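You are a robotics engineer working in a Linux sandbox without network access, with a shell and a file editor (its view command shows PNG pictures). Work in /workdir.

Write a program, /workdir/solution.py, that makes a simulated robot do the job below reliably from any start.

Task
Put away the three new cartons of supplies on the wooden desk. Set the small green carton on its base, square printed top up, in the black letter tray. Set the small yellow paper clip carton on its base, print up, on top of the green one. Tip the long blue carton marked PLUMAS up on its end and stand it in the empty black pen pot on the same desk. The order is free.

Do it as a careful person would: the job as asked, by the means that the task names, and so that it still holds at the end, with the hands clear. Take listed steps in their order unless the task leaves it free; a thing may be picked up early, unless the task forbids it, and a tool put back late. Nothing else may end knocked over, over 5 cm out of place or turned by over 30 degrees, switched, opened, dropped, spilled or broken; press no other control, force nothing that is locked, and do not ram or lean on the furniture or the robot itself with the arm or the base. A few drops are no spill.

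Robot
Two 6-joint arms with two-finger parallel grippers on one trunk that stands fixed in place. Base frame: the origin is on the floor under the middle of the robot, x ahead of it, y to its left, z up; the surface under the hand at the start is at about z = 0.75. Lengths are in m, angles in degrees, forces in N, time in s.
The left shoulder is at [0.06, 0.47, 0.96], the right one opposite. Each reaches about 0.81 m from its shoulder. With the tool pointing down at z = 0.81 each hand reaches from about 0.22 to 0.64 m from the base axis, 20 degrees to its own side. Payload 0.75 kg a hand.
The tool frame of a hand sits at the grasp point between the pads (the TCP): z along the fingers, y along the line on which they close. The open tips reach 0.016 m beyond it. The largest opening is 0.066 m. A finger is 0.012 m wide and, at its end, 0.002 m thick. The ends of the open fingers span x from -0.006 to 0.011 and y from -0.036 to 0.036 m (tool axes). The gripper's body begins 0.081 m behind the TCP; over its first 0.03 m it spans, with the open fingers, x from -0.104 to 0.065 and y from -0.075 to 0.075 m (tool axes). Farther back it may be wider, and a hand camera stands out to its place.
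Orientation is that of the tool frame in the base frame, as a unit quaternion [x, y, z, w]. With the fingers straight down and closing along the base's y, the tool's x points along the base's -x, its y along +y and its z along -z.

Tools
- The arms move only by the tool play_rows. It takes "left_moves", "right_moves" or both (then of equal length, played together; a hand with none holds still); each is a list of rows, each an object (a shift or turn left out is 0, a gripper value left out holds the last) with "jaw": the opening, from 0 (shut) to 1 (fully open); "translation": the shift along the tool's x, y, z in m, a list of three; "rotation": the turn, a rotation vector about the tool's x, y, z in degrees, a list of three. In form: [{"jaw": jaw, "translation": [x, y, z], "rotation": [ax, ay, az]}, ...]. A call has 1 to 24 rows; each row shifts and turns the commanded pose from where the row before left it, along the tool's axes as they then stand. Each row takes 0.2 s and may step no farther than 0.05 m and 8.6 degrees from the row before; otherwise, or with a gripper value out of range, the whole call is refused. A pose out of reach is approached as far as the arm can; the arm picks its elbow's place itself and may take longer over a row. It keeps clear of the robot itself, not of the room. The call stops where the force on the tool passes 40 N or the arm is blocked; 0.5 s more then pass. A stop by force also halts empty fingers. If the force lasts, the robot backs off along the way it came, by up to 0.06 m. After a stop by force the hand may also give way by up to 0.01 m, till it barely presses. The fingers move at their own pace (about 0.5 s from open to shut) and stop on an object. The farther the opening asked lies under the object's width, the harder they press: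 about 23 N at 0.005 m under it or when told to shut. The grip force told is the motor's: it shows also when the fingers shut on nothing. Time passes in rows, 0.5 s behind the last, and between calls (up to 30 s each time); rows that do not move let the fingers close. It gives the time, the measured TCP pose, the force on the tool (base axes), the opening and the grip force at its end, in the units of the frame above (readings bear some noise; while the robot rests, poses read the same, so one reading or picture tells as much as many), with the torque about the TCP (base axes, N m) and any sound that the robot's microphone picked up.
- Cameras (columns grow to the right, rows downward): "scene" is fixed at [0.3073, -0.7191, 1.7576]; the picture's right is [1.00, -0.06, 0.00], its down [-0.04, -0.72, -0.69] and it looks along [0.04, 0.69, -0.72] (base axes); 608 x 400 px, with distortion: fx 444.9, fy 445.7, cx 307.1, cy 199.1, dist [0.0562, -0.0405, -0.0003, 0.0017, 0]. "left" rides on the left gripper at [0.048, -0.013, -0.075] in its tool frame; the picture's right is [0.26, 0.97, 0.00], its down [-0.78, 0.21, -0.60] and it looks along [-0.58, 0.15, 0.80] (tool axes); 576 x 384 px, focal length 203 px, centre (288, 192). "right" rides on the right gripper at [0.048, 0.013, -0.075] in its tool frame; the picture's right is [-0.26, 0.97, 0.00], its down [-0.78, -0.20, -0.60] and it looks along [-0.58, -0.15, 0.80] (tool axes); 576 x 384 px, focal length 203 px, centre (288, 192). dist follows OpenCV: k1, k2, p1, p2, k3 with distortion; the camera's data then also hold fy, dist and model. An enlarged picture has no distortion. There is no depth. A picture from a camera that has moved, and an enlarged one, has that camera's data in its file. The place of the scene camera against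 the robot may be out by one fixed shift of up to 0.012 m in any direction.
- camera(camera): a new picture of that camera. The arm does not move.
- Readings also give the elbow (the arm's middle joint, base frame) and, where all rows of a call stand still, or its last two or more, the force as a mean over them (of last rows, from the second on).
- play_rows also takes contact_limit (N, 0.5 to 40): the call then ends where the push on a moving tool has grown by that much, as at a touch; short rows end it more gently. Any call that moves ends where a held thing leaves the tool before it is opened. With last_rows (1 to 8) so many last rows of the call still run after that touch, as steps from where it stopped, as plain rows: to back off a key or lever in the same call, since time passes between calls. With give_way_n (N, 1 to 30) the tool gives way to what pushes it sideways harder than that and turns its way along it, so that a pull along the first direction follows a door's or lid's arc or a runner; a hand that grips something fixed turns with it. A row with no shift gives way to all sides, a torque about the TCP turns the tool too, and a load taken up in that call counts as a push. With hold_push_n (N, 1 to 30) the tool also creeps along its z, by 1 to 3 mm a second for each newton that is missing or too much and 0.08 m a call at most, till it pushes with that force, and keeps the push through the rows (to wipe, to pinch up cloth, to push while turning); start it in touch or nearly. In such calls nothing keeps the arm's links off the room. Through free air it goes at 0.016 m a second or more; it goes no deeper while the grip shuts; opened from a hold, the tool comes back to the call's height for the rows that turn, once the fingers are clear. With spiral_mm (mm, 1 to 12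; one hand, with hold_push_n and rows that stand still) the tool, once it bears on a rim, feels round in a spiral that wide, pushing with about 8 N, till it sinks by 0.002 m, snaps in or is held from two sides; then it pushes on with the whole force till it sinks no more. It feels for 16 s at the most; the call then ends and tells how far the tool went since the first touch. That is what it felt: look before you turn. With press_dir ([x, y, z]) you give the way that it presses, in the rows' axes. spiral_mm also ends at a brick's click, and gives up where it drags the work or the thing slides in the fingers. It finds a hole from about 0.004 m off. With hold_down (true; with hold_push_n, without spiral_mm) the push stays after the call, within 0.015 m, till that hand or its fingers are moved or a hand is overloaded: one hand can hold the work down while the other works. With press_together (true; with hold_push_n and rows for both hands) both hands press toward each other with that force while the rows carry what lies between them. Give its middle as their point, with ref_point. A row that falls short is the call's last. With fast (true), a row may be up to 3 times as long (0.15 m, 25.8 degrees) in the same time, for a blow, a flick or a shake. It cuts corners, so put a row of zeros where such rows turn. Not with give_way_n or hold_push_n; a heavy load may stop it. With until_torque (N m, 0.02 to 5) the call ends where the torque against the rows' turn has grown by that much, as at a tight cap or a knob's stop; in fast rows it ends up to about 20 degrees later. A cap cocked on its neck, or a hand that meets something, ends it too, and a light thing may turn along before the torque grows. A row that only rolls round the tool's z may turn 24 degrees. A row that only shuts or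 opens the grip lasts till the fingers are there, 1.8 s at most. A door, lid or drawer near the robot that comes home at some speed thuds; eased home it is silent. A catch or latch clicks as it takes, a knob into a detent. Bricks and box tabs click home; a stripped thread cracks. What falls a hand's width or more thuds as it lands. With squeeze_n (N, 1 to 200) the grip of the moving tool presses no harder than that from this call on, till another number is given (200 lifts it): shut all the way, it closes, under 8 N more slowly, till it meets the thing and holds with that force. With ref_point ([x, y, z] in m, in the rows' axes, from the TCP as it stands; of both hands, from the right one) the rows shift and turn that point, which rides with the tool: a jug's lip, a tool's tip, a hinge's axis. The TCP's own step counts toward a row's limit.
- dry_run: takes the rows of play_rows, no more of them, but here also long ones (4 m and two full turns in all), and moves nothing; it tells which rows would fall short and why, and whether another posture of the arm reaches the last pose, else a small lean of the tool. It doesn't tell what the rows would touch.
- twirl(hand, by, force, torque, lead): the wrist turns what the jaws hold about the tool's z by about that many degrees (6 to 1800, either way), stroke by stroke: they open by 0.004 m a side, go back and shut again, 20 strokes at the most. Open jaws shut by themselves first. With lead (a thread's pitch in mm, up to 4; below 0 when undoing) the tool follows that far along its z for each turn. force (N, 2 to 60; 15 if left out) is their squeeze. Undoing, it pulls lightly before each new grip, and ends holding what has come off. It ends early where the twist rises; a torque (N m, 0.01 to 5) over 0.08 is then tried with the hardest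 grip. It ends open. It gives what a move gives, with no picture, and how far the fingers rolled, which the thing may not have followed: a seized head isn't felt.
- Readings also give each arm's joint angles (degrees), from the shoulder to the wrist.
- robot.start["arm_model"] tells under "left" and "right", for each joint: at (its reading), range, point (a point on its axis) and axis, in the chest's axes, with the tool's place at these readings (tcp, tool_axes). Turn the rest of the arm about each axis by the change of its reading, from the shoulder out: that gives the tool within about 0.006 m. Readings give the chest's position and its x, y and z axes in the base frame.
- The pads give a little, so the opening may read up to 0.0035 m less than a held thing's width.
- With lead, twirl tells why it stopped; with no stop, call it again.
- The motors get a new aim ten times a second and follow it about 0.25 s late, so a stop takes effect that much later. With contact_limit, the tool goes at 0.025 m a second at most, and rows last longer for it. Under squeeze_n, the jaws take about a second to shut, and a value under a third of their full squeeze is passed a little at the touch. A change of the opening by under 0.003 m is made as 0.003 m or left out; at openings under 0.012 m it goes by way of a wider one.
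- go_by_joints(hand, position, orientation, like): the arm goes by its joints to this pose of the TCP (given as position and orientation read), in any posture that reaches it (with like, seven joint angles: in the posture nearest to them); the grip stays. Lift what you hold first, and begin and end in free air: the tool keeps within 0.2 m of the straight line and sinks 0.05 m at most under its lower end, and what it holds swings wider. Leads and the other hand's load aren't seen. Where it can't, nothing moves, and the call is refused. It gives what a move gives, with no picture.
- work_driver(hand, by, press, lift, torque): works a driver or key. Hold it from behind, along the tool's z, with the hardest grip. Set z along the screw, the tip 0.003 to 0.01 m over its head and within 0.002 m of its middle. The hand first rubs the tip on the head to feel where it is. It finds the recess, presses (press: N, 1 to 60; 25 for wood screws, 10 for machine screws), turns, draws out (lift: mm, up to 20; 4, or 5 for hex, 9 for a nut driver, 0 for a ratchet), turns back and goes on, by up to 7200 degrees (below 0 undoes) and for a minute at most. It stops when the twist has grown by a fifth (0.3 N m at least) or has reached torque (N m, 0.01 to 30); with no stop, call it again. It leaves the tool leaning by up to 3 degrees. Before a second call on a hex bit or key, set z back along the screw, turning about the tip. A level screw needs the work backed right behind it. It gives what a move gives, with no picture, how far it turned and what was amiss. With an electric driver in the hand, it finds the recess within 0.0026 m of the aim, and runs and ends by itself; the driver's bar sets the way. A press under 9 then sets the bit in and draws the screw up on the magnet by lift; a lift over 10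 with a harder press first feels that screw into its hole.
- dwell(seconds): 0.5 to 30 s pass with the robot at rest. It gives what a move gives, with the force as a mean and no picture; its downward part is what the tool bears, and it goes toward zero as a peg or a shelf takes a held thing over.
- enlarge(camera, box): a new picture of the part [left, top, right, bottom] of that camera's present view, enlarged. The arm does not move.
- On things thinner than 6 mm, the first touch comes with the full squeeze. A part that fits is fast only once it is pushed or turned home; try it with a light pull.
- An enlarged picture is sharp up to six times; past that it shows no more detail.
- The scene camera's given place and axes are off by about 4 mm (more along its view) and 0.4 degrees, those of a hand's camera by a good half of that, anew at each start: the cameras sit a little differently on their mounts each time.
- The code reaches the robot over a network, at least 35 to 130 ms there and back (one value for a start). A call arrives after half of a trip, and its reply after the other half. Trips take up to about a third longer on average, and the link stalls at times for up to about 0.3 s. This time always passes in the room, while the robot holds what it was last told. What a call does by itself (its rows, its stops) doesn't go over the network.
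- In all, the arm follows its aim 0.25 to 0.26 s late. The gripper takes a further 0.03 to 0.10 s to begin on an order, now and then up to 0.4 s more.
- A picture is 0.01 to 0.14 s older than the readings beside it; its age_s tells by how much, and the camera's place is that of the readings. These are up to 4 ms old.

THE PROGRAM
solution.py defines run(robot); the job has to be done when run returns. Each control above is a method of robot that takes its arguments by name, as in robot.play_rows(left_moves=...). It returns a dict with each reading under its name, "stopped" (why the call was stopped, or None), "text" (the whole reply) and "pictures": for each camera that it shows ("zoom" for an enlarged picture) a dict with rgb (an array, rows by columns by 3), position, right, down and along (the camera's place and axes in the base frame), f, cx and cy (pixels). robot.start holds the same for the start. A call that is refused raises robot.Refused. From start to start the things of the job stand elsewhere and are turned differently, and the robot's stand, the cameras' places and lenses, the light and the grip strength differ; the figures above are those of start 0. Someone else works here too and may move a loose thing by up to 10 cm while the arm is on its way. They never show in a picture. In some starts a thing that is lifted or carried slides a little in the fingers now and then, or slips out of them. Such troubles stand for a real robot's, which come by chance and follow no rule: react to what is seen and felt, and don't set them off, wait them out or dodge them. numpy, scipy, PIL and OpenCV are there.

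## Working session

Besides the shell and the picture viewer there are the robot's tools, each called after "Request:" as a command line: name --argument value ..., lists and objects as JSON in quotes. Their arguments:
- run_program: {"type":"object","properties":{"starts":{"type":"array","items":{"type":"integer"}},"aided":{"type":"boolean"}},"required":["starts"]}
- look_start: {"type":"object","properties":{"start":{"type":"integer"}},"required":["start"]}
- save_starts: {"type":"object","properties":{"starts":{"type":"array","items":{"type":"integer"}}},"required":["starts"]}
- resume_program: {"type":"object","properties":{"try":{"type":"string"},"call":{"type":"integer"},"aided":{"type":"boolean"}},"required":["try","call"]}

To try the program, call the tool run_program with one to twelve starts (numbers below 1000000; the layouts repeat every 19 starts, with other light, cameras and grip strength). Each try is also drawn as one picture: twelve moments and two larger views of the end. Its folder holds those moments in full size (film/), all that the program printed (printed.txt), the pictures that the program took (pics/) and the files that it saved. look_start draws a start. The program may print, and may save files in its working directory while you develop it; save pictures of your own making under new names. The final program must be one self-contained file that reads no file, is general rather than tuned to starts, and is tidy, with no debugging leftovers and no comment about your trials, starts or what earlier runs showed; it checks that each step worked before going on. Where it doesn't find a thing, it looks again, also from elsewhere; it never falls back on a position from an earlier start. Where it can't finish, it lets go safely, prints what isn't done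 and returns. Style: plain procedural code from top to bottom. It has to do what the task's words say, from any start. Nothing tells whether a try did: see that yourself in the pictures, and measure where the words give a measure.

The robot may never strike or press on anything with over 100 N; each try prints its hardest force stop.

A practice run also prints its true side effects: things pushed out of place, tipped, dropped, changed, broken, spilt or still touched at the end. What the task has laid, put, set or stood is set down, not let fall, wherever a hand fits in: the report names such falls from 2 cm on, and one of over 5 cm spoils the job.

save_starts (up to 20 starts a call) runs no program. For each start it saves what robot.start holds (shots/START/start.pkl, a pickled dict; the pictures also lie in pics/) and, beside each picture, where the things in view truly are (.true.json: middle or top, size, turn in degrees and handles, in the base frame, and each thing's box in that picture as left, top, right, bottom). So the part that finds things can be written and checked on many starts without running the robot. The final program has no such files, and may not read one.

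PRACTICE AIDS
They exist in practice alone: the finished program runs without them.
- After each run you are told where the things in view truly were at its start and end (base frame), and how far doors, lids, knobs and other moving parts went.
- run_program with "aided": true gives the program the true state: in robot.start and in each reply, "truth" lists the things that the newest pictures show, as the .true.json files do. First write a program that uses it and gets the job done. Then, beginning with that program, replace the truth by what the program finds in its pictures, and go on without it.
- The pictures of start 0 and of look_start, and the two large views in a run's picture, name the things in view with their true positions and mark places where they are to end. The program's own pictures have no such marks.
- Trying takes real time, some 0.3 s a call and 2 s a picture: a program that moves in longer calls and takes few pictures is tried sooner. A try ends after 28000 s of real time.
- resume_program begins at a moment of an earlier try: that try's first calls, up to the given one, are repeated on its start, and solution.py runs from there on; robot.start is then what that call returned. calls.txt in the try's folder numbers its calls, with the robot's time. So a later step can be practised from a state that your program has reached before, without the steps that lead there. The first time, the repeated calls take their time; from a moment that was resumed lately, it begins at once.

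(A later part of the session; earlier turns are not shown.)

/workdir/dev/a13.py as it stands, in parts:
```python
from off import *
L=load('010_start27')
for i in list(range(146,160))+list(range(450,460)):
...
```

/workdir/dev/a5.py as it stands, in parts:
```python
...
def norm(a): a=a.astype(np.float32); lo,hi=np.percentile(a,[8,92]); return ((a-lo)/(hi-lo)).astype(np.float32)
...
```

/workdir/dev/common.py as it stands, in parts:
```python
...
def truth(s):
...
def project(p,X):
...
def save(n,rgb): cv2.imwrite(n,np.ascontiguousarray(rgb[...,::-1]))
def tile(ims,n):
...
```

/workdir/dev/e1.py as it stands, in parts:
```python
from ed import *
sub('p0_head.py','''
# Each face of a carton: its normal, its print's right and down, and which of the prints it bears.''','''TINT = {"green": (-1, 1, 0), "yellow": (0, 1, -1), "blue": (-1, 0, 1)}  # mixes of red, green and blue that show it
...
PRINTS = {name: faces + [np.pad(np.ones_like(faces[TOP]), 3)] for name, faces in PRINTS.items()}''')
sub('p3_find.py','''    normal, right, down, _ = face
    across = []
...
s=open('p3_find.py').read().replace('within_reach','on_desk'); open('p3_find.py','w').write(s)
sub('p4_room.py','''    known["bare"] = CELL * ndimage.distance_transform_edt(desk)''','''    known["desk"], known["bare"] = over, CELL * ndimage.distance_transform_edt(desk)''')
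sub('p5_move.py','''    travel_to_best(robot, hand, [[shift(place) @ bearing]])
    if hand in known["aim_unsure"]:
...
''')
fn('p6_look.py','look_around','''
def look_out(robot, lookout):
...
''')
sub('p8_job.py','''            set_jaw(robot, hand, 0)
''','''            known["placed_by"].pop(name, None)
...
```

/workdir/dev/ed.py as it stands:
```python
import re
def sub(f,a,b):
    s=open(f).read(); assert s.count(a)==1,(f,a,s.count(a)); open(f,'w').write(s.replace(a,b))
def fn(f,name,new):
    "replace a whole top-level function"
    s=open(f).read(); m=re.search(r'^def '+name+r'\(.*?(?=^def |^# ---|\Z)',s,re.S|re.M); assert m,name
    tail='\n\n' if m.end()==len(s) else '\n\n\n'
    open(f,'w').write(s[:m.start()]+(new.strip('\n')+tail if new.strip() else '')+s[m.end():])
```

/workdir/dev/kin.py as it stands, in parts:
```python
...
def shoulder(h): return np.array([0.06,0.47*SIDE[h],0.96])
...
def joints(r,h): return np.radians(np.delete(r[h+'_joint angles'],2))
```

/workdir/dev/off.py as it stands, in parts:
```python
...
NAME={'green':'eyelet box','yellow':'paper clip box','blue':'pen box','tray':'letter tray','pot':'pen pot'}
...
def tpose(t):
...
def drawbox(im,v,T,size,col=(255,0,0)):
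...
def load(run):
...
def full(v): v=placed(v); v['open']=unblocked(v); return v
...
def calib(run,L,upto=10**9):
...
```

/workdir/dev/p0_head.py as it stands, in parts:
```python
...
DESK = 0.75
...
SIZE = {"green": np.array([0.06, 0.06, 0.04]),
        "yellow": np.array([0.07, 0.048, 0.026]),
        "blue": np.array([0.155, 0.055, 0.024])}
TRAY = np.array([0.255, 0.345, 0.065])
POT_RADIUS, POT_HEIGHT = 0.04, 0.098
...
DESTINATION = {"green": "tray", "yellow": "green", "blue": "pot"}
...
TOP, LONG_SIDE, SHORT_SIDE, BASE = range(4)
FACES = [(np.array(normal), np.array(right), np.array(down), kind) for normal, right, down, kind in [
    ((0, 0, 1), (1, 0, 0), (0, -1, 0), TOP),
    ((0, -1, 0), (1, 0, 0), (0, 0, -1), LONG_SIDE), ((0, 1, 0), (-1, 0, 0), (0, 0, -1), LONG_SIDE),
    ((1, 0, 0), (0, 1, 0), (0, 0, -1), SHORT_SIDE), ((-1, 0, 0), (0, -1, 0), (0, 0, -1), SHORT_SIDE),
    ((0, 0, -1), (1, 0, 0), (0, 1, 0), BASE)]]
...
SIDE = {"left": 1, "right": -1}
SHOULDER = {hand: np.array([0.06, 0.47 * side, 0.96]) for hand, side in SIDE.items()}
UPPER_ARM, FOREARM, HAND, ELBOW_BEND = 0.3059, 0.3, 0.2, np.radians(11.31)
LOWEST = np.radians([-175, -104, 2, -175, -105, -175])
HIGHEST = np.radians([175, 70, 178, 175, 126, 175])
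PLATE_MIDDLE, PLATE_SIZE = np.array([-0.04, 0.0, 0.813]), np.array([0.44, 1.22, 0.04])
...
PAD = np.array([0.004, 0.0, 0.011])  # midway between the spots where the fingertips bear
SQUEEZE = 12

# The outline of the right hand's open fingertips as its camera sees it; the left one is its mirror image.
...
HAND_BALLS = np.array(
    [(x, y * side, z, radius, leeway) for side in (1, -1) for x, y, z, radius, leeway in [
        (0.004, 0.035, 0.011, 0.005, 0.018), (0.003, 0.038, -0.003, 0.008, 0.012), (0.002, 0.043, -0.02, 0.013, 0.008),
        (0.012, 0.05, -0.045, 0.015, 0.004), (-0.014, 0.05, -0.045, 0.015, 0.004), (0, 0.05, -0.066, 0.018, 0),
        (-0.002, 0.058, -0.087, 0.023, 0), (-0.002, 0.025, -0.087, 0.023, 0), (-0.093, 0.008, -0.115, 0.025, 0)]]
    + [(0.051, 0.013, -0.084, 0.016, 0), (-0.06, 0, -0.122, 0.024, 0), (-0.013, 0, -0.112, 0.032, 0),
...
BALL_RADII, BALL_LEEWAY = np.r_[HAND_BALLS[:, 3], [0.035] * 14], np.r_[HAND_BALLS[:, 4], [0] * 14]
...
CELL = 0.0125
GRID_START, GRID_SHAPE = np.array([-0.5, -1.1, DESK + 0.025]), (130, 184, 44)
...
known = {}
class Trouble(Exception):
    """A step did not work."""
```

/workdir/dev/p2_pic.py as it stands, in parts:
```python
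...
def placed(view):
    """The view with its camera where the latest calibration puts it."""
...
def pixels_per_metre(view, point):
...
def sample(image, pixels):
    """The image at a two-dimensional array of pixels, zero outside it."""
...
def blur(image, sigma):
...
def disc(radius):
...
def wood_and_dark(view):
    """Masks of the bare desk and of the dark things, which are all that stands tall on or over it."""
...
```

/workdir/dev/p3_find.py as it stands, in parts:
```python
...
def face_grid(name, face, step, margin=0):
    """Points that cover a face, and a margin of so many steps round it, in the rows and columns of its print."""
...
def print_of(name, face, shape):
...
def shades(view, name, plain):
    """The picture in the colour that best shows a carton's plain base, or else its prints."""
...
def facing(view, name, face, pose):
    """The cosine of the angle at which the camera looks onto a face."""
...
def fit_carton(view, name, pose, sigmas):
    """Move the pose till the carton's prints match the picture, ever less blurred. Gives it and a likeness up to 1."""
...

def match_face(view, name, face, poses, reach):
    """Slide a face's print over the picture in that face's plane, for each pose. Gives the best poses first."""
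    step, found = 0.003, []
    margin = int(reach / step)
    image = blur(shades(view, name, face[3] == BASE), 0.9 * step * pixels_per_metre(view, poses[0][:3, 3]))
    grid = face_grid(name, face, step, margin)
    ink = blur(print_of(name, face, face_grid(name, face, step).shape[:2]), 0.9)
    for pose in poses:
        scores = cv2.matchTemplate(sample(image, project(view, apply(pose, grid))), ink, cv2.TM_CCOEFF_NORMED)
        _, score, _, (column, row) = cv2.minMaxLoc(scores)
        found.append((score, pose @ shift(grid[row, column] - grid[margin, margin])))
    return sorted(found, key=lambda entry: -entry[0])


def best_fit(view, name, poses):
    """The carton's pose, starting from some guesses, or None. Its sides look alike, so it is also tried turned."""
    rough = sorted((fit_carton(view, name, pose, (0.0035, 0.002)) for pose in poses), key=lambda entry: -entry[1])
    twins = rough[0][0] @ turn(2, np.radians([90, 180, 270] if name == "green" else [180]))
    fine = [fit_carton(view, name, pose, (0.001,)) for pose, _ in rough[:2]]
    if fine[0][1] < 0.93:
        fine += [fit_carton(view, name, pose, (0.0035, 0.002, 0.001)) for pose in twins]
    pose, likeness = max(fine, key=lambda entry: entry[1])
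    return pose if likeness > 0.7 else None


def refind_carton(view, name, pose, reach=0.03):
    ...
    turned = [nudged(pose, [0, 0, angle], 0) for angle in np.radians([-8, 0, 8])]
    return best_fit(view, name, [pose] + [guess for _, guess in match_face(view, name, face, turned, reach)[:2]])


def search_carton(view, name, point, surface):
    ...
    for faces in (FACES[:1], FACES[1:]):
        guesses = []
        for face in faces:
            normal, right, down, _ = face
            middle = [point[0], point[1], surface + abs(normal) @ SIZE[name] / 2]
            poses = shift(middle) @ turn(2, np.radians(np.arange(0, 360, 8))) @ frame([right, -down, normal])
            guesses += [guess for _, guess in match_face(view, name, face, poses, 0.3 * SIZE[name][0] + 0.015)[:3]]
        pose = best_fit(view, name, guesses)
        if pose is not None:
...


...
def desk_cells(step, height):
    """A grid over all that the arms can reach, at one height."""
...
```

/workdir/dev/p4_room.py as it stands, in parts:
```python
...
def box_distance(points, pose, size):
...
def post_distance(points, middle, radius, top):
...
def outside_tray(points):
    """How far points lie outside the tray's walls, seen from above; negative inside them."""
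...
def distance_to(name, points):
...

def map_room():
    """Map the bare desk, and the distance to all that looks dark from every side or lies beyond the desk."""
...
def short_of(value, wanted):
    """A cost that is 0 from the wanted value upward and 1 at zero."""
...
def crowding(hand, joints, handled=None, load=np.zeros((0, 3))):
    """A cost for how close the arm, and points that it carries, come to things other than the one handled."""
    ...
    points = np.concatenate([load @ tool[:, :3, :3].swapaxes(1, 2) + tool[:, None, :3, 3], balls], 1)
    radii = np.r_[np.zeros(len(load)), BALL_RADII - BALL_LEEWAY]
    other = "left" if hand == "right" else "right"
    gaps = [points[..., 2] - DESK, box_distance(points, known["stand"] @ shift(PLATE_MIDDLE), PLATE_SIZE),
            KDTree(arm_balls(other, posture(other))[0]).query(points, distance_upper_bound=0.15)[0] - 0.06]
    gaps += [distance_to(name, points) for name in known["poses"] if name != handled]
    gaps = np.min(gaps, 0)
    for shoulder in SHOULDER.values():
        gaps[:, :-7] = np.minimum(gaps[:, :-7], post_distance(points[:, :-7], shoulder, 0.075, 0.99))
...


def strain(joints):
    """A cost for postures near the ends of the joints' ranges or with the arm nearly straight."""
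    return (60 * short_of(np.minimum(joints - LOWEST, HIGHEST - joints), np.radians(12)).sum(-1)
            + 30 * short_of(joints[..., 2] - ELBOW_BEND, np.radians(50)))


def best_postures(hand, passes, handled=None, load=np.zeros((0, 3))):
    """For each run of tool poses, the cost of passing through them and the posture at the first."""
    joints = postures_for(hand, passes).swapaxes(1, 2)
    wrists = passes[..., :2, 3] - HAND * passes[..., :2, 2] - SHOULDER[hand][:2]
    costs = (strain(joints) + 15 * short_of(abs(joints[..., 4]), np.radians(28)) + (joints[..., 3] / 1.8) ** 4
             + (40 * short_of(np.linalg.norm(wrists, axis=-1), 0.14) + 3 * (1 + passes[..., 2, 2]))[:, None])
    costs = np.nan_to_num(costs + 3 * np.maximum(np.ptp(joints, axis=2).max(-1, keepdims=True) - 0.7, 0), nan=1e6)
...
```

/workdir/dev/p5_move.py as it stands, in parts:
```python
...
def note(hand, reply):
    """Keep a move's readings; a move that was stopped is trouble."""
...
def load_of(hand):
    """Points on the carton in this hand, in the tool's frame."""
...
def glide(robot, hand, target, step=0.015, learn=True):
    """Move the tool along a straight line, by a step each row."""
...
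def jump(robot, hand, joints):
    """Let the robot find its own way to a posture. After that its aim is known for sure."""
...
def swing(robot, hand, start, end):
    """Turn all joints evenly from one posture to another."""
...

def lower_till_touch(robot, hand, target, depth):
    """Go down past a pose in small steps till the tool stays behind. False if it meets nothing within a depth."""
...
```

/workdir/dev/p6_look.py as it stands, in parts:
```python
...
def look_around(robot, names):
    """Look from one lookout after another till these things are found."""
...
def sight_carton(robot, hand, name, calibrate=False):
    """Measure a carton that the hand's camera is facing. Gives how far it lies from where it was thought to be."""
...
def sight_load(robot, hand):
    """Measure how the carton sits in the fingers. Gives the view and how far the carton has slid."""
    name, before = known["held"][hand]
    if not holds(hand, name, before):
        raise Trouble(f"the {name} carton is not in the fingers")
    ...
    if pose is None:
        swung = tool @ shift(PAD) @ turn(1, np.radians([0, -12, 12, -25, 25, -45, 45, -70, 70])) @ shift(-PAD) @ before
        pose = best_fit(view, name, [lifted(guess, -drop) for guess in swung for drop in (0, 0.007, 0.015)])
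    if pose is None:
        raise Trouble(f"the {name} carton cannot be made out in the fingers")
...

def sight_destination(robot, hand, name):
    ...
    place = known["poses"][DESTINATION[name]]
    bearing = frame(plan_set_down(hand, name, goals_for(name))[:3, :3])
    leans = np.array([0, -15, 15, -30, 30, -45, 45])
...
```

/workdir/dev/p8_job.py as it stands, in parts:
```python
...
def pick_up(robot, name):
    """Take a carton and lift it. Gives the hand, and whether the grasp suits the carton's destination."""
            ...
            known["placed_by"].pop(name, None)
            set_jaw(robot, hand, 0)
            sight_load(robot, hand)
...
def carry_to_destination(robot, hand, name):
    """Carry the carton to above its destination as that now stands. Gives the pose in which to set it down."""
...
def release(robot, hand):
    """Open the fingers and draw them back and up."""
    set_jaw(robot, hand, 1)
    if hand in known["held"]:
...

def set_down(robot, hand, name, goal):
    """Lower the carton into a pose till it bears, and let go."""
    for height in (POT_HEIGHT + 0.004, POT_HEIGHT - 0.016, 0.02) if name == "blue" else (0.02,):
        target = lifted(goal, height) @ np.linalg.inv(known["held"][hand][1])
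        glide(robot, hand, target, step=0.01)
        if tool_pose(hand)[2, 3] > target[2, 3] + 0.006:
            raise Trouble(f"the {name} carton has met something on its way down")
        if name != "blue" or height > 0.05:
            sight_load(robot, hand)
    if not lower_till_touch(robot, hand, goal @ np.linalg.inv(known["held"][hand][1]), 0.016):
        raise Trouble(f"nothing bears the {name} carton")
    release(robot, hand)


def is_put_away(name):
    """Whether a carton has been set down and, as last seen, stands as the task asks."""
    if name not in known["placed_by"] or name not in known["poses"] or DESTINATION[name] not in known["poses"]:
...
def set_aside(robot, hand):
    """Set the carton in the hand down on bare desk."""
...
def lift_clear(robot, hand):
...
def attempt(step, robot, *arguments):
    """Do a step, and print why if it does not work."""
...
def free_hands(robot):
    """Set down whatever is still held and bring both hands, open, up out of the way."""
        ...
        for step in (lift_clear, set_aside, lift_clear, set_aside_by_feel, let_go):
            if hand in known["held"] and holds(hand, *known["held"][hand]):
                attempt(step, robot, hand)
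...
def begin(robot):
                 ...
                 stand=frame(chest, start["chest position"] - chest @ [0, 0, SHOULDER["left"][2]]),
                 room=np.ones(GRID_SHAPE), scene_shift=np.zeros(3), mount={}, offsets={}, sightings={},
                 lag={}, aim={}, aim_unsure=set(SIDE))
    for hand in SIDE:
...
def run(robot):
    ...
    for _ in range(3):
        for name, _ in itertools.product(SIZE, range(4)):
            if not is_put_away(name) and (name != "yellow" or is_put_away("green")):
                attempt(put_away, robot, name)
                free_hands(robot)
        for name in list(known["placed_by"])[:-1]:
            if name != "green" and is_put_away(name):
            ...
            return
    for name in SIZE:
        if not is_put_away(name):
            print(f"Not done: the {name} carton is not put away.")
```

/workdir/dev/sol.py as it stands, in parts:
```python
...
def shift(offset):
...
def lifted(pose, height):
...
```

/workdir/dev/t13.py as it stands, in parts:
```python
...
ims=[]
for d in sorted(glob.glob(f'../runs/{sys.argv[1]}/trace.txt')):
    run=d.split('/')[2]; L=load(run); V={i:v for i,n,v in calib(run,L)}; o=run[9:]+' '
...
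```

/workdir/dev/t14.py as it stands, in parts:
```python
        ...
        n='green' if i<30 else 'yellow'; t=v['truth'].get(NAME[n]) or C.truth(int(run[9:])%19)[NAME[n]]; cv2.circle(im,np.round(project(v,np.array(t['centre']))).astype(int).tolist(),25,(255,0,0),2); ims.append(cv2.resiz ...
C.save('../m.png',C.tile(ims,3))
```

```bash
cd /workdir/dev && cat > e2.py <<'E'
from ed import *
sub('p0_head.py','SQUEEZE = 12\n','SQUEEZE = {"green": 13, "yellow": 13, "blue": 19}\n')
sub('p0_head.py','LOWEST = np.radians([-175, -104,','LOWEST = np.radians([-175, -75,')
fn('p3_find.py','match_face','''
def match_face(view, name, face, poses, reach):
    """Slide a face's print over the picture in that face's plane, for each pose. Gives the best poses first."""
    step, found = 0.003, []
    margin = int(reach / step)
    image = blur(shades(view, name, face[3] == BASE), 0.9 * step * pixels_per_metre(view, poses[0][:3, 3]))
    layers = np.dstack([image * view["open"], view["open"]])
    grid = face_grid(name, face, step, margin)
    ink = blur(print_of(name, face, face_grid(name, face, step).shape[:2]), 0.9)
    for pose in poses:
        light, shown = cv2.split(sample(layers, project(view, apply(pose, grid))))
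        area, inks, ink_squares, lights, products, light_squares = (
            cv2.matchTemplate(picture, ink ** power, cv2.TM_CCORR) for picture, power in (
                (shown + 1e-4, 0), (shown, 1), (shown, 2), (light, 0), (light, 1), (light ** 2 / (shown + 1e-4), 0)))
        spread = np.maximum(ink_squares - inks ** 2 / area, 1) * np.maximum(light_squares - lights ** 2 / area, 1000)
        scores = (products - inks * lights / area) / np.sqrt(spread) * (abs(area) / ink.size) ** 0.25
        _, score, _, (column, row) = cv2.minMaxLoc(scores)
        found.append((score, pose @ shift(grid[row, column] - grid[margin, margin])))
    return [pose for _, pose in sorted(found, key=lambda entry: -entry[0])]
''')
fn('p3_find.py','best_fit','''
def best_fit(view, name, poses):
    """The carton's pose, starting from some guesses, or None. Its sides look alike, so it is also tried turned."""
    rough = sorted((fit_carton(view, name, pose, (0.0035, 0.002)) for pose in poses), key=lambda entry: -entry[1])
    pose, likeness = max((fit_carton(view, name, pose, (0.001, 0.001)) for pose, _ in rough[:2]),
                         key=lambda entry: entry[1])
    for twin in pose @ turn(2, np.radians([90, 180, 270] if name == "green" else [180])):
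        if likeness < 0.93 and (other := fit_carton(view, name, twin, (0.0035, 0.002, 0.001)))[1] > likeness + 0.05:
            pose, likeness = other
    return pose if likeness > 0.7 else None
''')
sub('p3_find.py','[pose] + [guess for _, guess in match_face(view, name, face, turned, reach)[:2]])','[pose] + match_face(view, name, face, turned, reach)[:2])')
sub('p3_find.py','[guess for _, guess in match_face(view, name, face, poses, 0.3 * SIZE[name][0] + 0.015)[:3]]','match_face(view, name, face, poses, 0.3 * SIZE[name][0] + 0.02)[:3]')
fn('p3_find.py','on_desk','''
def inside_desk(points):
    """How far points lie inside the desk's outline, seen from above."""
    cells = np.moveaxis((points - GRID_START) / CELL, -1, 0)
    return ndimage.map_coordinates(known["desk"], cells[:2], order=1, mode="nearest")


def on_desk(point):
    """Whether a point lies over the desk and near enough to a shoulder."""
    near = min(np.linalg.norm(point[:2] - SHOULDER[hand][:2]) for hand in SIDE) < 0.95
    return near and inside_desk(point[None])[0] > -0.04
''')
fn('p4_room.py','map_room','''
def signed_distance(mask):
    """How far each cell of the grid lies inside a mask; negative outside it."""
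    return CELL * (ndimage.distance_transform_edt(mask) - ndimage.distance_transform_edt(~mask))


def doubt_of(view):
    """By what angle a view's direction may be off."""
    return 0.012 if view["camera"] == "scene" else 0.025 if known["sightings"][view["camera"]] else 0.06


def map_desk(views):
    """Map the bare wood that several views agree on, and the outline round it and the robot. Walls lie beyond that."""
    cells, votes = desk_cells(CELL, DESK), dict.fromkeys(known["lens"], 0)
    for view in views:
        wood, dark = wood_and_dark(view)
        votes[view["camera"]] += sample((2.0 * wood + 0.5 * dark - 1) * view["open"], project(view, cells))
    wood = np.clip(votes["scene"], -1.2, 1.2) + sum(votes[hand] * (1 if known["sightings"][hand] else 0.5)
                                                    for hand in SIDE) > 1.3
    wood = ndimage.binary_opening(wood, iterations=2)
    parts = ndimage.label(ndimage.binary_dilation(wood, iterations=2))[0]
    from_plate = box_distance(cells, shift(PLATE_MIDDLE), PLATE_SIZE)
    wood &= np.isin(parts, parts[(from_plate < 0.2) & (cells[..., 0] > 0)])
    from_things = np.min([from_plate] + [distance_to(name, cells) for name in known["poses"]], 0)
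    outline = np.uint8(wood | (from_things < 0.01) | (from_plate < 0.05))
    cv2.fillConvexPoly(outline, cv2.convexHull(cv2.findNonZero(outline)), 1)
    known["desk"] = signed_distance((outline > 0) | (from_shoulders(cells) < 0.37))
    known["bare"] = signed_distance(wood)


def from_shoulders(points):
    return np.min([np.linalg.norm((points - shoulder)[..., :2], axis=-1) for shoulder in SHOULDER.values()], 0)


def map_room():
    """Map the distance to all that looks dark from every side, and to where things may hang on the walls."""
    views = [placed(view) for view in known["views"]]
    map_desk(views)
    heights = GRID_START[2] - DESK + CELL * np.arange(GRID_SHAPE[2])
    cells = desk_cells(CELL, DESK)[:, :, None] + np.outer(heights, [0, 0, 1])
    over = known["desk"] > -0.05
    columns, empty, shown = cells[over].astype(np.float32), False, {}
    for view in views:
        dark = cv2.morphologyEx(np.uint8(wood_and_dark(view)[1]), cv2.MORPH_OPEN, disc(1))
        room = np.minimum(*[cv2.distanceTransform(mask, cv2.DIST_L2, 3) * gain / view["f"]
                            for mask, gain in ((1 - dark * view["open"], 1), (view["open"], 3))])
        seen = sample(np.dstack([room, view["open"]]), project(view, columns))
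        empty |= seen[..., 0] > doubt_of(view) + 0.005 / np.linalg.norm(columns - view["eye"][:3, 3], axis=2)
        shown[view["camera"]] = shown.get(view["camera"], False) | (seen[..., 1] > 0.5)
    solid = np.zeros(GRID_SHAPE, bool)
    solid[over] = ~empty & (sum(shown.values()) > 1)
    solid &= ~(abs(cells - PLATE_MIDDLE)[..., :2] < PLATE_SIZE[:2] / 2 + 0.03).all(-1)
    if "tray" in known["poses"]:
        solid &= (outside_tray(cells) > 0.04) | (heights > 0.3)
    if "pot" in known["poses"]:
        solid &= distance_to("pot", cells) > 0.05
    parts = ndimage.label(ndimage.binary_opening(solid))[0]
    solid = (parts > 0) & (np.isin(parts, parts[..., 1]) | (np.bincount(parts.ravel())[parts] > 0.002 / CELL ** 3))
    hanging = (heights > 0.44) | ((heights > 0.2) & (known["desk"] < 0.05)[..., None])
    known["room"] = -signed_distance(solid | (hanging & (from_shoulders(cells) > 0.4)))
''')
sub('p4_room.py','''    gaps += [distance_to(name, points) for name in known["poses"] if name != handled]
''','''    gaps += [distance_to(name, points) for name in known["poses"] if name != handled]
    gaps += [inside_desk(points) + 0.01] + [np.linalg.norm(points - bump, axis=-1) - 0.02 for bump in known["bumps"]]
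''')
fn('p4_room.py','strain','''
def strain(joints):
    """A cost for postures near the ends of the joints' ranges, nearly straight or with the wrist over the shoulder."""
    out = UPPER_ARM * np.sin(joints[..., 1] + ELBOW_BEND) + FOREARM * np.sin(joints[..., 1] + joints[..., 2])
    return (60 * short_of(np.minimum(joints - LOWEST, HIGHEST - joints), np.radians(12)).sum(-1)
            + 30 * short_of(joints[..., 2] - ELBOW_BEND, np.radians(50)) + 40 * short_of(out, 0.13))
''')
sub('p4_room.py','''    wrists = passes[..., :2, 3] - HAND * passes[..., :2, 2] - SHOULDER[hand][:2]
''','')
sub('p4_room.py','''(40 * short_of(np.linalg.norm(wrists, axis=-1), 0.14) + 3 * (1 + passes[..., 2, 2]))[:, None])''','''3 * (1 + passes[:, None, :, 2, 2]))''')
fn('p5_move.py','travel','''
def back_off(robot, hand, first, last):
    """After a stop on the way between two postures, remember where the hand was heading and go back."""
    here, ahead = arm_balls(hand, posture(hand) + np.outer([0, 0.02], last - first))[0][:, :len(HAND_BALLS)]
    way = (ahead - here).mean(0) / np.linalg.norm((ahead - here).mean(0))
    foremost = np.argmax(here @ way + HAND_BALLS[:, 3])
    known["bumps"].append(here[foremost] + way * (HAND_BALLS[foremost, 3] + 0.02))
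    swing(robot, hand, posture(hand), first)


def travel(robot, hand, end):
    """Go to a posture by the joints, with a detour where the direct way comes close to something."""
    start, random = posture(hand), np.random.default_rng(0)
    detours = random.normal(size=(300, 6)) * np.linspace(0, 1, 300)[:, None] * np.radians([20, 25, 25, 20, 30, 40])
    vias, shares = (start + end) / 2 + detours, np.linspace(0, 1, 16)[:, None, None]
    paths = np.concatenate([start + shares * (vias - start), vias + shares[1:] * (end - vias)])
    costs = crowding(hand, paths.reshape(-1, 6), load=load_of(hand)).reshape(len(paths), -1) + strain(paths)
    lengths = np.linalg.norm(np.diff(paths, axis=0), axis=2)
    costs = ((costs[1:] + costs[:-1]) * lengths).sum(0) + costs.max(0)
    best = np.argmin(costs + 6 * np.linalg.norm(detours, axis=1) + detours.any(1))
    stops = [start, vias[best], end] if best else [start, end]
    for first, last in zip(stops, stops[1:]):
        try:
            swing(robot, hand, first, last)
        except Trouble:
            if hand not in known["held"] or holds(hand):
                back_off(robot, hand, first, last)
            raise
    if hand in known["aim_unsure"]:
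        jump(robot, hand, end)
''')
fn('p5_move.py','set_jaw','''
def set_jaw(robot, hand, jaw, squeeze):
    note(hand, robot.play_rows(**{hand + "_moves": [{"jaw": jaw}, {}]}, squeeze_n=squeeze))


def holds(hand):
    """Whether the hand should hold a carton, and its fingers stand as far apart as that is wide."""
    if hand not in known["held"]:
        return False
    name, in_tool = known["held"][hand]
    return -0.007 < known["reading"][hand + "_width"] - SIZE[name][np.argmax(abs(in_tool[1, :3]))] < 0.004
''')
fn('p6_look.py','holds','')
sub('p6_look.py','holds(hand, name, before)','holds(hand)')
fn('p5_move.py','lower_till_touch','''
def lower_till_touch(robot, hand, target, depth, patience=2):
    """Go down past a pose in small steps till so many of them gain nothing. False if that is not within a depth."""
    heights = []
    for below in np.arange(-0.004, depth + 0.003 * patience, 0.003):
        glide(robot, hand, lifted(target, -below), step=0.005, learn=False)
        heights.append(tool_pose(hand)[2, 3])
        if len(heights) > patience and heights[-1 - patience] - heights[-1] < 0.002:
            return True
    return False
''')
sub('p6_look.py','''        swung = tool @ shift(PAD) @ turn(1, np.radians([0, -12, 12, -25, 25, -45, 45, -70, 70])) @ shift(-PAD) @ before
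        pose = best_fit(view, name, [lifted(guess, -drop) for guess in swung for drop in (0, 0.007, 0.015)])
''','''        guesses = []
        for swung in tool @ shift(PAD) @ turn(1, np.radians(np.arange(-72, 73, 12))) @ shift(-PAD) @ before:
            face = max(FACES, key=lambda face: facing(view, name, face, swung))
            sunk = [lifted(swung, -drop) for drop in (0, 0.008, 0.016, 0.024)]
            guesses += [swung] + match_face(view, name, face, sunk, 0.015)[:1]
        pose = best_fit(view, name, guesses)
''')
sub('p8_job.py','set_jaw(robot, hand, 0)','set_jaw(robot, hand, 0, SQUEEZE[name])')
sub('p8_job.py','set_jaw(robot, hand, 1)','set_jaw(robot, hand, 1, min(SQUEEZE.values()))')
fn('p8_job.py','set_down','''
def set_down(robot, hand, name, goal):
    """Lower the carton into a pose till it bears, and let go. If it bears too early or not at all, lift it again."""
    for height in (POT_HEIGHT + 0.006, POT_HEIGHT - 0.024, 0.02) if name == "blue" else (0.02,):
        target = lifted(goal, height) @ np.linalg.inv(known["held"][hand][1])
        glide(robot, hand, target, step=0.01)
        if tool_pose(hand)[2, 3] > target[2, 3] + 0.011:
            break
        if name != "blue" or height > 0.05 or abs(goal[2, 0]) < 0.9:
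            sight_load(robot, hand)
    else:
        if lower_till_touch(robot, hand, goal @ np.linalg.inv(known["held"][hand][1]), 0.016):
            release(robot, hand)
            return
    lift_clear(robot, hand)
''')
fn('p8_job.py','put_away','''
def move_carton(robot, name):
    """Take a carton to its place, or else to where it is easier to take."""
    hand, direct = pick_up(robot, name)
    if not direct:
        known["shifted"].add(name)
        set_aside(robot, hand)
        return
    for _ in range(3):
        set_down(robot, hand, name, carry_to_destination(robot, hand, name))
        if hand not in known["held"]:
            known["placed_by"][name] = hand
            sight_carton(robot, hand, name)
            break
    if not is_put_away(name):
        raise Trouble(f"the {name} carton does not stand as it should")


def put_away(robot, name):
    """Have several goes at a carton."""
    for _ in range(5):
        look_around(robot, [name, DESTINATION[name]])
        if is_put_away(name) or (name == "yellow" and not is_put_away("green")):
            return
        attempt(move_carton, robot, name)
        free_hands(robot)
''')
sub('p8_job.py','if hand in known["held"] and holds(hand, *known["held"][hand]):','if holds(hand):')
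sub('p8_job.py','room=np.ones(GRID_SHAPE), scene_shift=np.zeros(3), mount={}, offsets={}, sightings={},\n                 lag={}','room=np.ones(GRID_SHAPE), desk=np.ones(GRID_SHAPE[:2]), bumps=[], scene_shift=np.zeros(3),\n                 mount={}, offsets={}, sightings={}, lag={}')
sub('p8_job.py','''        for name, _ in itertools.product(SIZE, range(4)):
            if not is_put_away(name) and (name != "yellow" or is_put_away("green")):
                attempt(put_away, robot, name)
                free_hands(robot)
''','''        for name in SIZE:
            attempt(put_away, robot, name)
            free_hands(robot)
''')
E
python3 e2.py && python3 build.py wrap.py && cat > t15.py <<'E'
from off import *
import sys
# desk outline and room map from the first views of each run; truth drawn in
ims=[]
for d in sorted(glob.glob(f'../runs/{sys.argv[1]}/trace.txt')):
    run=d.split('/')[2]; L=load(run); V=calib(run,L); keep=[int(m) for m in re.findall(r'^\[(\d+) .* off ',open(d).read(),re.M)]
    known['views']+=[full(v) for i,n,v in V if n=='camera'][:9]+[full(v) for i,n,v in V if i in keep and n=='camera']
    tr=C.truth(int(run.split('start')[1])%19); known['poses']={n:tpose(tr[NAME[n]]) for n in NAME}
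    t0=time.time(); map_room(); solid=known['room']<0
    im=np.dstack([solid[...,22]*255,(known['bare']>0)*120+solid[...,3]*60,(known['desk']<0)*200+solid[...,3]*55]).astype(np.uint8)
    for n,p in list(known['poses'].items())+[(h,shift(SHOULDER[h])) for h in SIDE]:
        c=np.round((p[:2,3]-GRID_START[:2])/CELL).astype(int); cv2.circle(im,(int(c[1]),int(c[0])),2,(255,255,255),-1)
    im=cv2.resize(im[::-1,::-1],None,fx=2,fy=2,interpolation=0); cv2.putText(im,run[9:],(5,250),0,.6,(255,255,0),1); ims.append(im)
    print(run,round(time.time()-t0,1),'pot inside',inside_desk(known['poses']['pot'][None,:3,3]))
    if run=='010_start27': print(inside_desk(np.array([arm_balls('left',read_joints('left',L[i][2]))[0] for i in (102,104,106)])).min(1))
C.save('../m.png',C.tile(ims,4))
E
python3 t15.py '010*'
```

```text
010_start19 1.4 pot inside [0.223]
010_start20 1.3 pot inside [0.173]
010_start22 1.3 pot inside [0.201]
010_start24 1.2 pot inside [0.141]
010_start25 1.3 pot inside [0.137]
010_start26 1.3 pot inside [0.081]
010_start27 1.1 pot inside [0.055]
[-0.007 -0.006  0.01 ]
010_start28 1.3 pot inside [0.072]
010_start29 1.5 pot inside [0.117]
010_start30 1.4 pot inside [0.199]
```

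View /workdir/m.png

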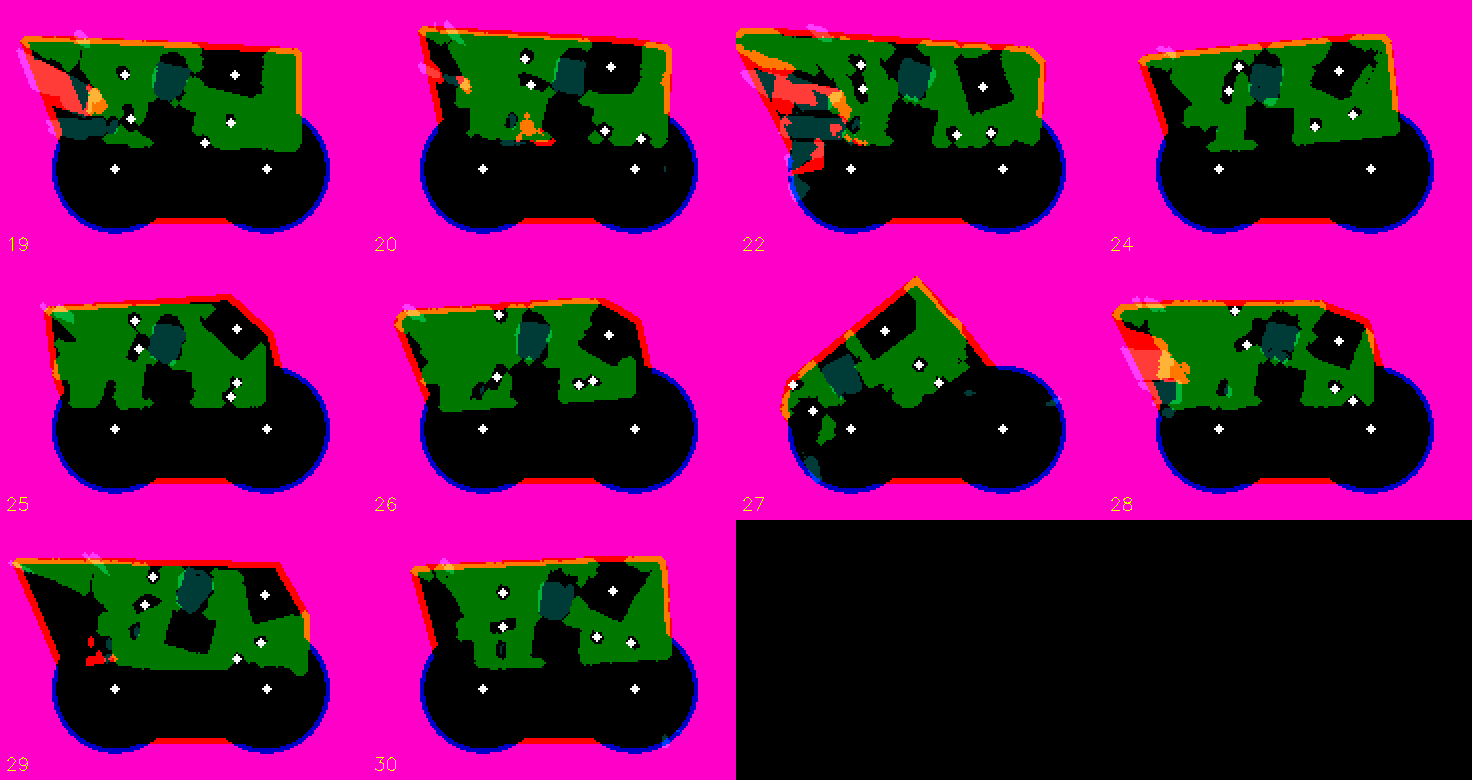

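```bash
cd /workdir/dev && cat > a14.py <<'E'
from off import *
ims=[]
for s in range(19):
    T=C.truth(s); t=T.get('print computer'); m=T.get('computer mouse'); N=tpose(T['notepad'])
    if t: print(s,t['size'],(np.linalg.inv(N)@tpose(t))[:3,3],t['yaw']-T['notepad']['yaw'])
print({k:v.get('size') for s in range(19) for k,v in C.truth(s).items()})
for run,ii in (('010_start22',(15,77)),('010_start28',(15,16))):
    L=load(run); V={i:v for i,n,v in calib(run,L)}
    t=[v['truth']['print computer'] for v in V.values() if 'print computer' in v['truth']][0]; P=tpose(t); print(t)
    for i in ii:
        v=full(V[i]); im=v['rgb'].copy(); drawbox(im,v,P,np.array(t['size'])); drawbox(im,v,P@shift([0,.06,.031]),np.array([t['size'][0],.04,.30]),(0,255,0)); ims.append(im)
C.save('../m.png',C.tile(ims,2))
E
python3 a14.py
```

```text
{'eyelet box': [0.06, 0.06, 0.04], 'letter tray': [0.255, 0.345, 0.065], 'paper clip box': [0.07, 0.048, 0.026], 'pen box': [0.155, 0.055, 0.024], 'pen pot': [0.08, 0.08, 0.098], 'notepad': [0.21, 0.297, 0.008], 'desk phone zero key': None, 'desk phone nine key': None, 'handset': [0.046, 0.179, 0.038], 'desk phone': [0.19, 0.2, 0.086], 'computer mouse': [0.063, 0.112, 0.038]}
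{'name': 'print computer', 'centre': [0.531, 0.743, 0.931], 'size': [0.45, 0.165, 0.362], 'yaw': -94.0, 'tilt': 0, 'foot_top_z': [0.75, 1.112]}Traceback (most recent call last):
  File "/workdir/dev/a14.py", line 9, in <module>
    t=[v['truth']['print computer'] for v in V.values() if 'print computer' in v['truth']][0]; P=tpose(t); print(t)
      ~~~~~~~~~~~~~~~~~~~~~~~~~~~~~~~~~~~~~~~~~~~~~~~~~~~~~~~~~~~~~~~~~~~~~~~~~~~~~~~~~~~~^^^
IndexError: list index out of range
```

View /workdir/m.png

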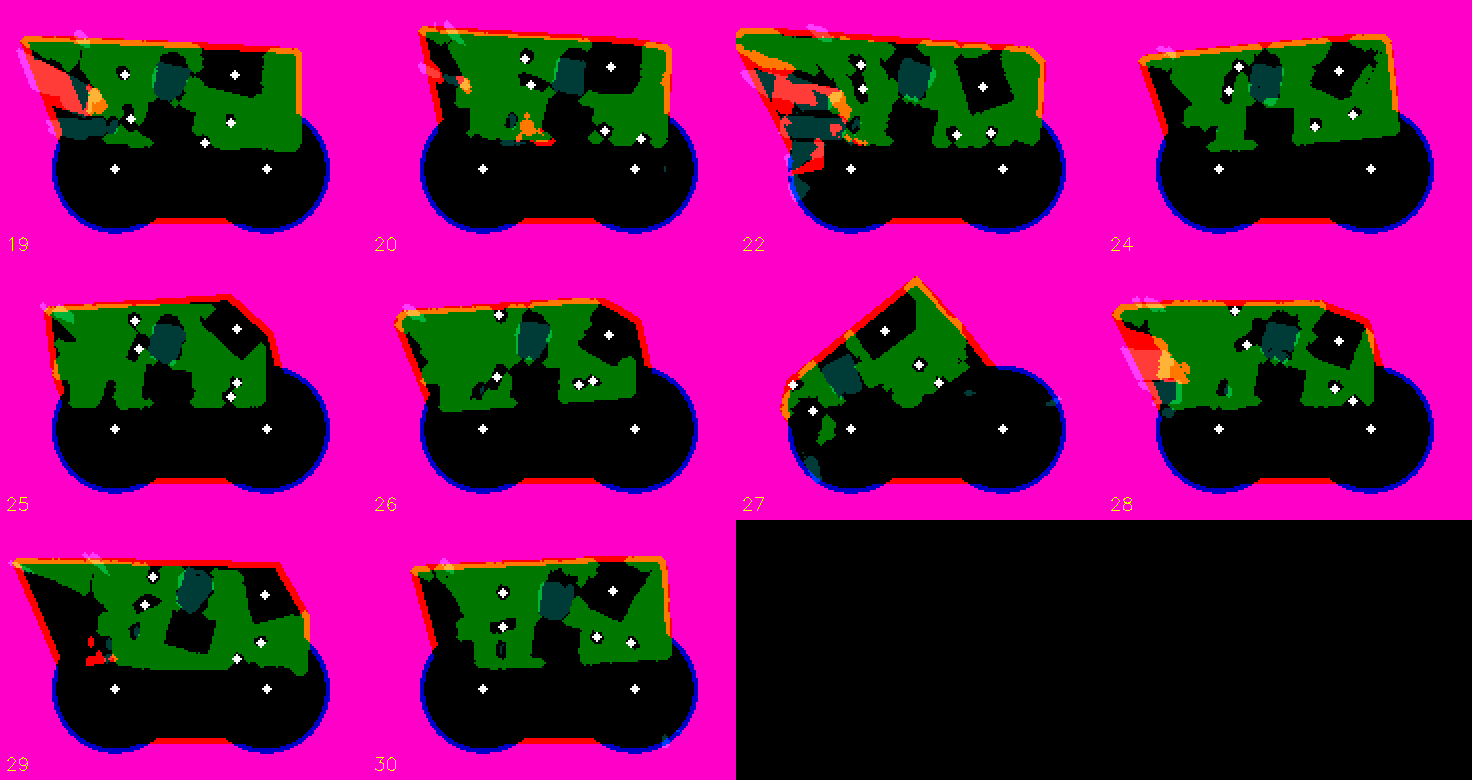

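```bash
cd /workdir/dev && cat > a14.py <<'E'
from off import *
for s,c,y in ((0,[0.52,0.768,.931],-93),(3,[0.531,0.743,.931],-94),(10,[0.515,0.719,.931],-94),(11,[0.467,0.779,.931],-87)):
    N=tpose(C.truth(s)['notepad']); M=np.linalg.inv(N)@shift(c)@turn(2,np.radians(y)); print(s,M[:3,3],y-C.truth(s)['notepad']['yaw'])
ims=[]
for run,ii in (('010_start22',(15,77)),):
    L=load(run); V={i:v for i,n,v in calib(run,L)}
    t=[v['truth']['print computer'] for v in V.values() if 'print computer' in v['truth']][0]; P=tpose(t)
    for i in ii:
        v=full(V[i]); im=v['rgb'].copy(); drawbox(im,v,P,np.array(t['size'])); drawbox(im,v,P@shift([0,-.01,.046]),np.array([t['size'][0],.04,.27]),(0,255,0)); ims.append(im)
C.save('../m.png',C.tile(ims,2))
E
python3 a14.py
```

```text
0 [0.032 0.66  0.177] -80.0
3 [0.024 0.683 0.177] -80.0
10 [-0.073  0.718  0.177] -80.0
11 [0.018 0.769 0.177] -80.0
```

View /workdir/m.png

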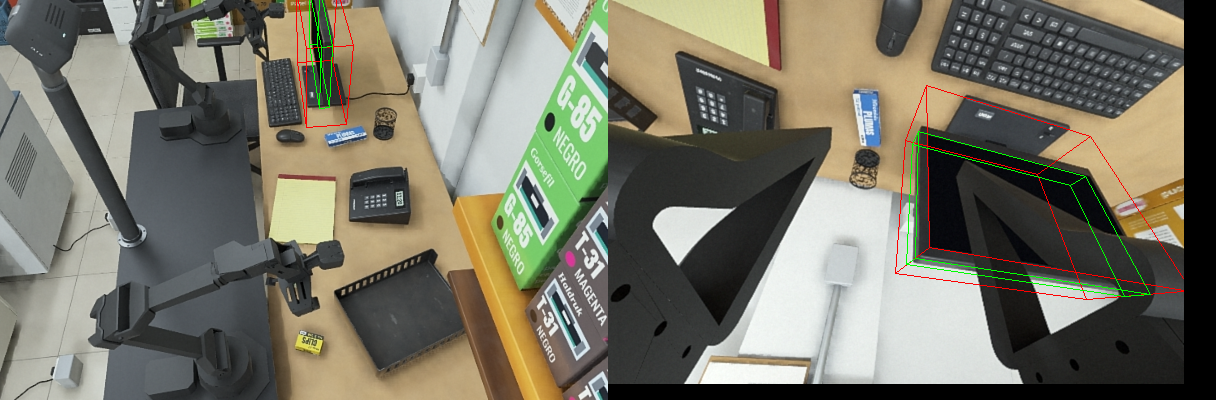

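```bash
cd /workdir/dev && cat > clear.py <<'E'
from off import *
import sys
for d in sorted(glob.glob(f'/workdir/runs/{sys.argv[1]}/log.pkl')):
    L=pickle.load(open(d,'rb')); st=L[0][2]; ch=np.array(st['chest axes']).T; known['stand']=frame(ch,st['chest position']-ch@[0,0,.96]); T={}
    for n,k,r in L:
        if isinstance(r,dict):
            for t in r.get('truth') or []: T.setdefault(t['name'],t)
    T={**C.truth(int(d.split('start')[1].split('/')[0])%19),**T}
    N=tpose(T['notepad']); ob={'phone':(N@shift([.257,.046,.04]),np.array([.2,.19,.09])),'pot':(shift(T['pen pot']['centre']),None),'tray':(shift([0,0,.0325])@tpose(T['letter tray']),TRAY)}
    if 'print computer' in T: ob['mon']=(tpose(T['print computer'])@shift([0,-.01,.046]),np.array([.45,.04,.27]))
    if 'computer mouse' in T: ob['mouse']=(tpose(T['computer mouse']),np.array([.055,.1,.034]))
    best={}; prev=st
    for i,(n,k,r) in enumerate(L):
        if n not in('play_rows','go_by_joints') or isinstance(r,str): continue
        for h in SIDE:
            a,b=read_joints(h,prev),read_joints(h,r)
            if abs(a-b).max()<.02: continue
            B=arm_balls(h,np.linspace(a,b,25))[0]
            for m,(P,s) in ob.items():
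                if m=='pot': g=post_distance(B,P[:3,3],.04,.848)
                elif m=='tray': g=np.hypot((abs((B-P[:3,3])@P[:3,:2])-s[:2]/2).max(-1),np.maximum(B[...,2]-.815,0))
                else: g=box_distance(B,P,s)
                g=g-BALL_RADII; best[m]=min(best.get(m,(9,)),(g.min(),i,int(g.min(0).argmin())))
        prev=r
    print(d.split('/')[3],' '.join(f'{m} {v[0]*1000:.0f}@{v[1]}b{v[2]}' for m,v in best.items() if v[0]<float(sys.argv[2] if len(sys.argv)>2 else .03)))
E
python3 clear.py '010*' .06; cat > e3.py <<'E'
from ed import *
sub('p4_room.py','''        shown[view["camera"]] = shown.get(view["camera"], False) | (seen[..., 1] > 0.5)
''','''        shown[view["camera"]] = shown.get(view["camera"], 0) + (seen[..., 1] > 0.5)
''')
sub('p4_room.py','''solid[over] = ~empty & (sum(shown.values()) > 1)''','''solid[over] = ~empty & (np.minimum(shown["scene"], 1) + shown["left"] + shown["right"] > 1)''')
sub('p4_room.py','''    gaps += [inside_desk(points) + 0.01] + [np.linalg.norm(points - bump, axis=-1) - 0.02 for bump in known["bumps"]]
''','''    gaps += [inside_desk(points) - leeway] + [np.linalg.norm(points - bump, axis=-1) - 0.03 for bump in known["bumps"]]
''')
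sub('p4_room.py','''    radii = np.r_[np.zeros(len(load)), BALL_RADII - BALL_LEEWAY]
''','''    radii, leeway = (np.pad(sizes, (len(load), 0)) for sizes in (BALL_RADII - BALL_LEEWAY, BALL_LEEWAY))
''')
sub('t15.py','''    im=cv2.resize(im[::-1''','''    for t in [v['truth']['print computer'] for i,n,v in V if 'print computer' in v['truth']][:1]:
        e=np.round((apply(tpose(t),np.array([[.225,-.01,0],[-.225,-.01,0]]))[:,:2]-GRID_START[:2])/CELL).astype(int)[:,::-1].tolist(); cv2.line(im,e[0],e[1],(0,255,255),1)
    im=cv2.resize(im[::-1''')
E
python3 e3.py; python3 build.py wrap.py; python3 t15.py '010*' >/dev/null
```

```text
010_start19 pot 16@114b2 tray 23@50b8 mon 44@114b15 mouse 27@97b12
010_start20 pot 21@151b0 tray 27@50b8 mon 21@109b0 mouse 55@115b15
010_start22 pot 30@154b0 tray 29@94b4 mon -14@139b21 mouse 58@135b8
010_start24 phone 50@82b0 pot 22@112b11 tray 10@60b12 mon 14@112b27
010_start25 phone 36@126b17 pot 14@126b11 tray 2@52b0
010_start26 phone 16@99b8 pot 13@114b0 tray 14@80b9
010_start27 phone 59@45b8 pot 19@91b18 tray 23@45b17
010_start28 phone 40@91b0 pot 18@122b0 tray 36@84b17
010_start29 pot 24@174b11 tray 34@120b0 mon 32@155b22 mouse 41@140b9
010_start30 phone -7@111b17 pot 15@132b0 tray 18@60b17 mon 4@134b22
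```

View /workdir/m.png

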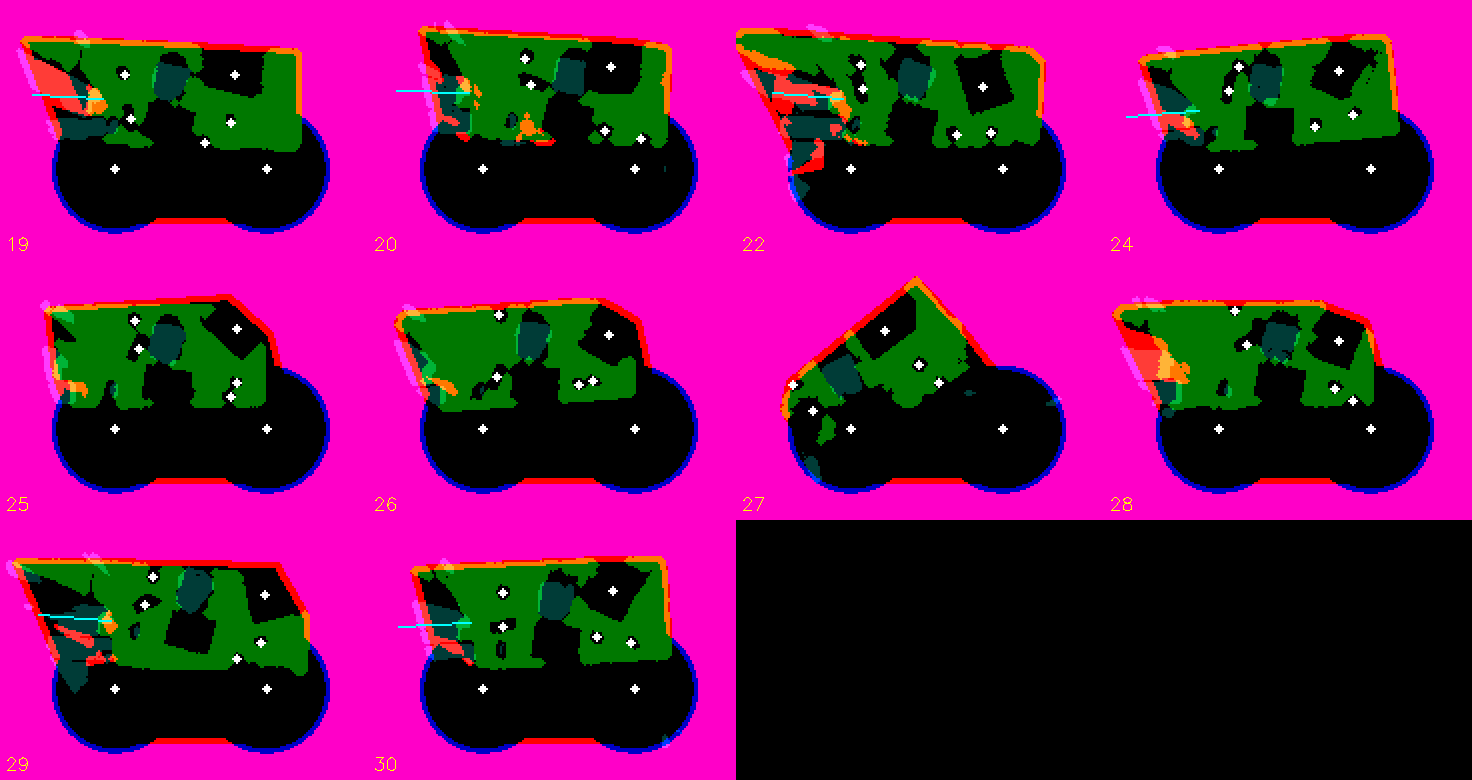

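```bash
cd /workdir/dev && cat > t16.py <<'E'
from off import *
import sys
ims=[]
for run in sys.argv[1:]:
    L=load(run); V=calib(run,L); keep=[int(m) for m in re.findall(r'^\[(\d+) .* off ',open(f'../runs/{run}/trace.txt').read(),re.M)]
    W=known['views']+[full(v) for i,n,v in V if n=='camera'][:9]+[full(v) for i,n,v in V if i in keep and n=='camera']
    t=[v['truth']['print computer'] for i,n,v in V if 'print computer' in v['truth']]
    for v in [v for v in W if v['camera']=='left'][:5]:
        w,d=wood_and_dark(v); im=v['rgb'].copy(); im[d]=im[d]//2+np.array([0,0,127],np.uint8); im[v['open']==0,0]=200
        if t: drawbox(im,v,tpose(t[0])@shift([0,-.01,.046]),np.array([.45,.04,.27]),(0,255,0))
        ims.append(cv2.resize(im,(300,200),interpolation=cv2.INTER_AREA))
C.save('../m.png',C.tile(ims,5))
E
python3 t16.py 010_start20 010_start24 010_start29 010_start30 010_start27
```

```text
(no output)
```

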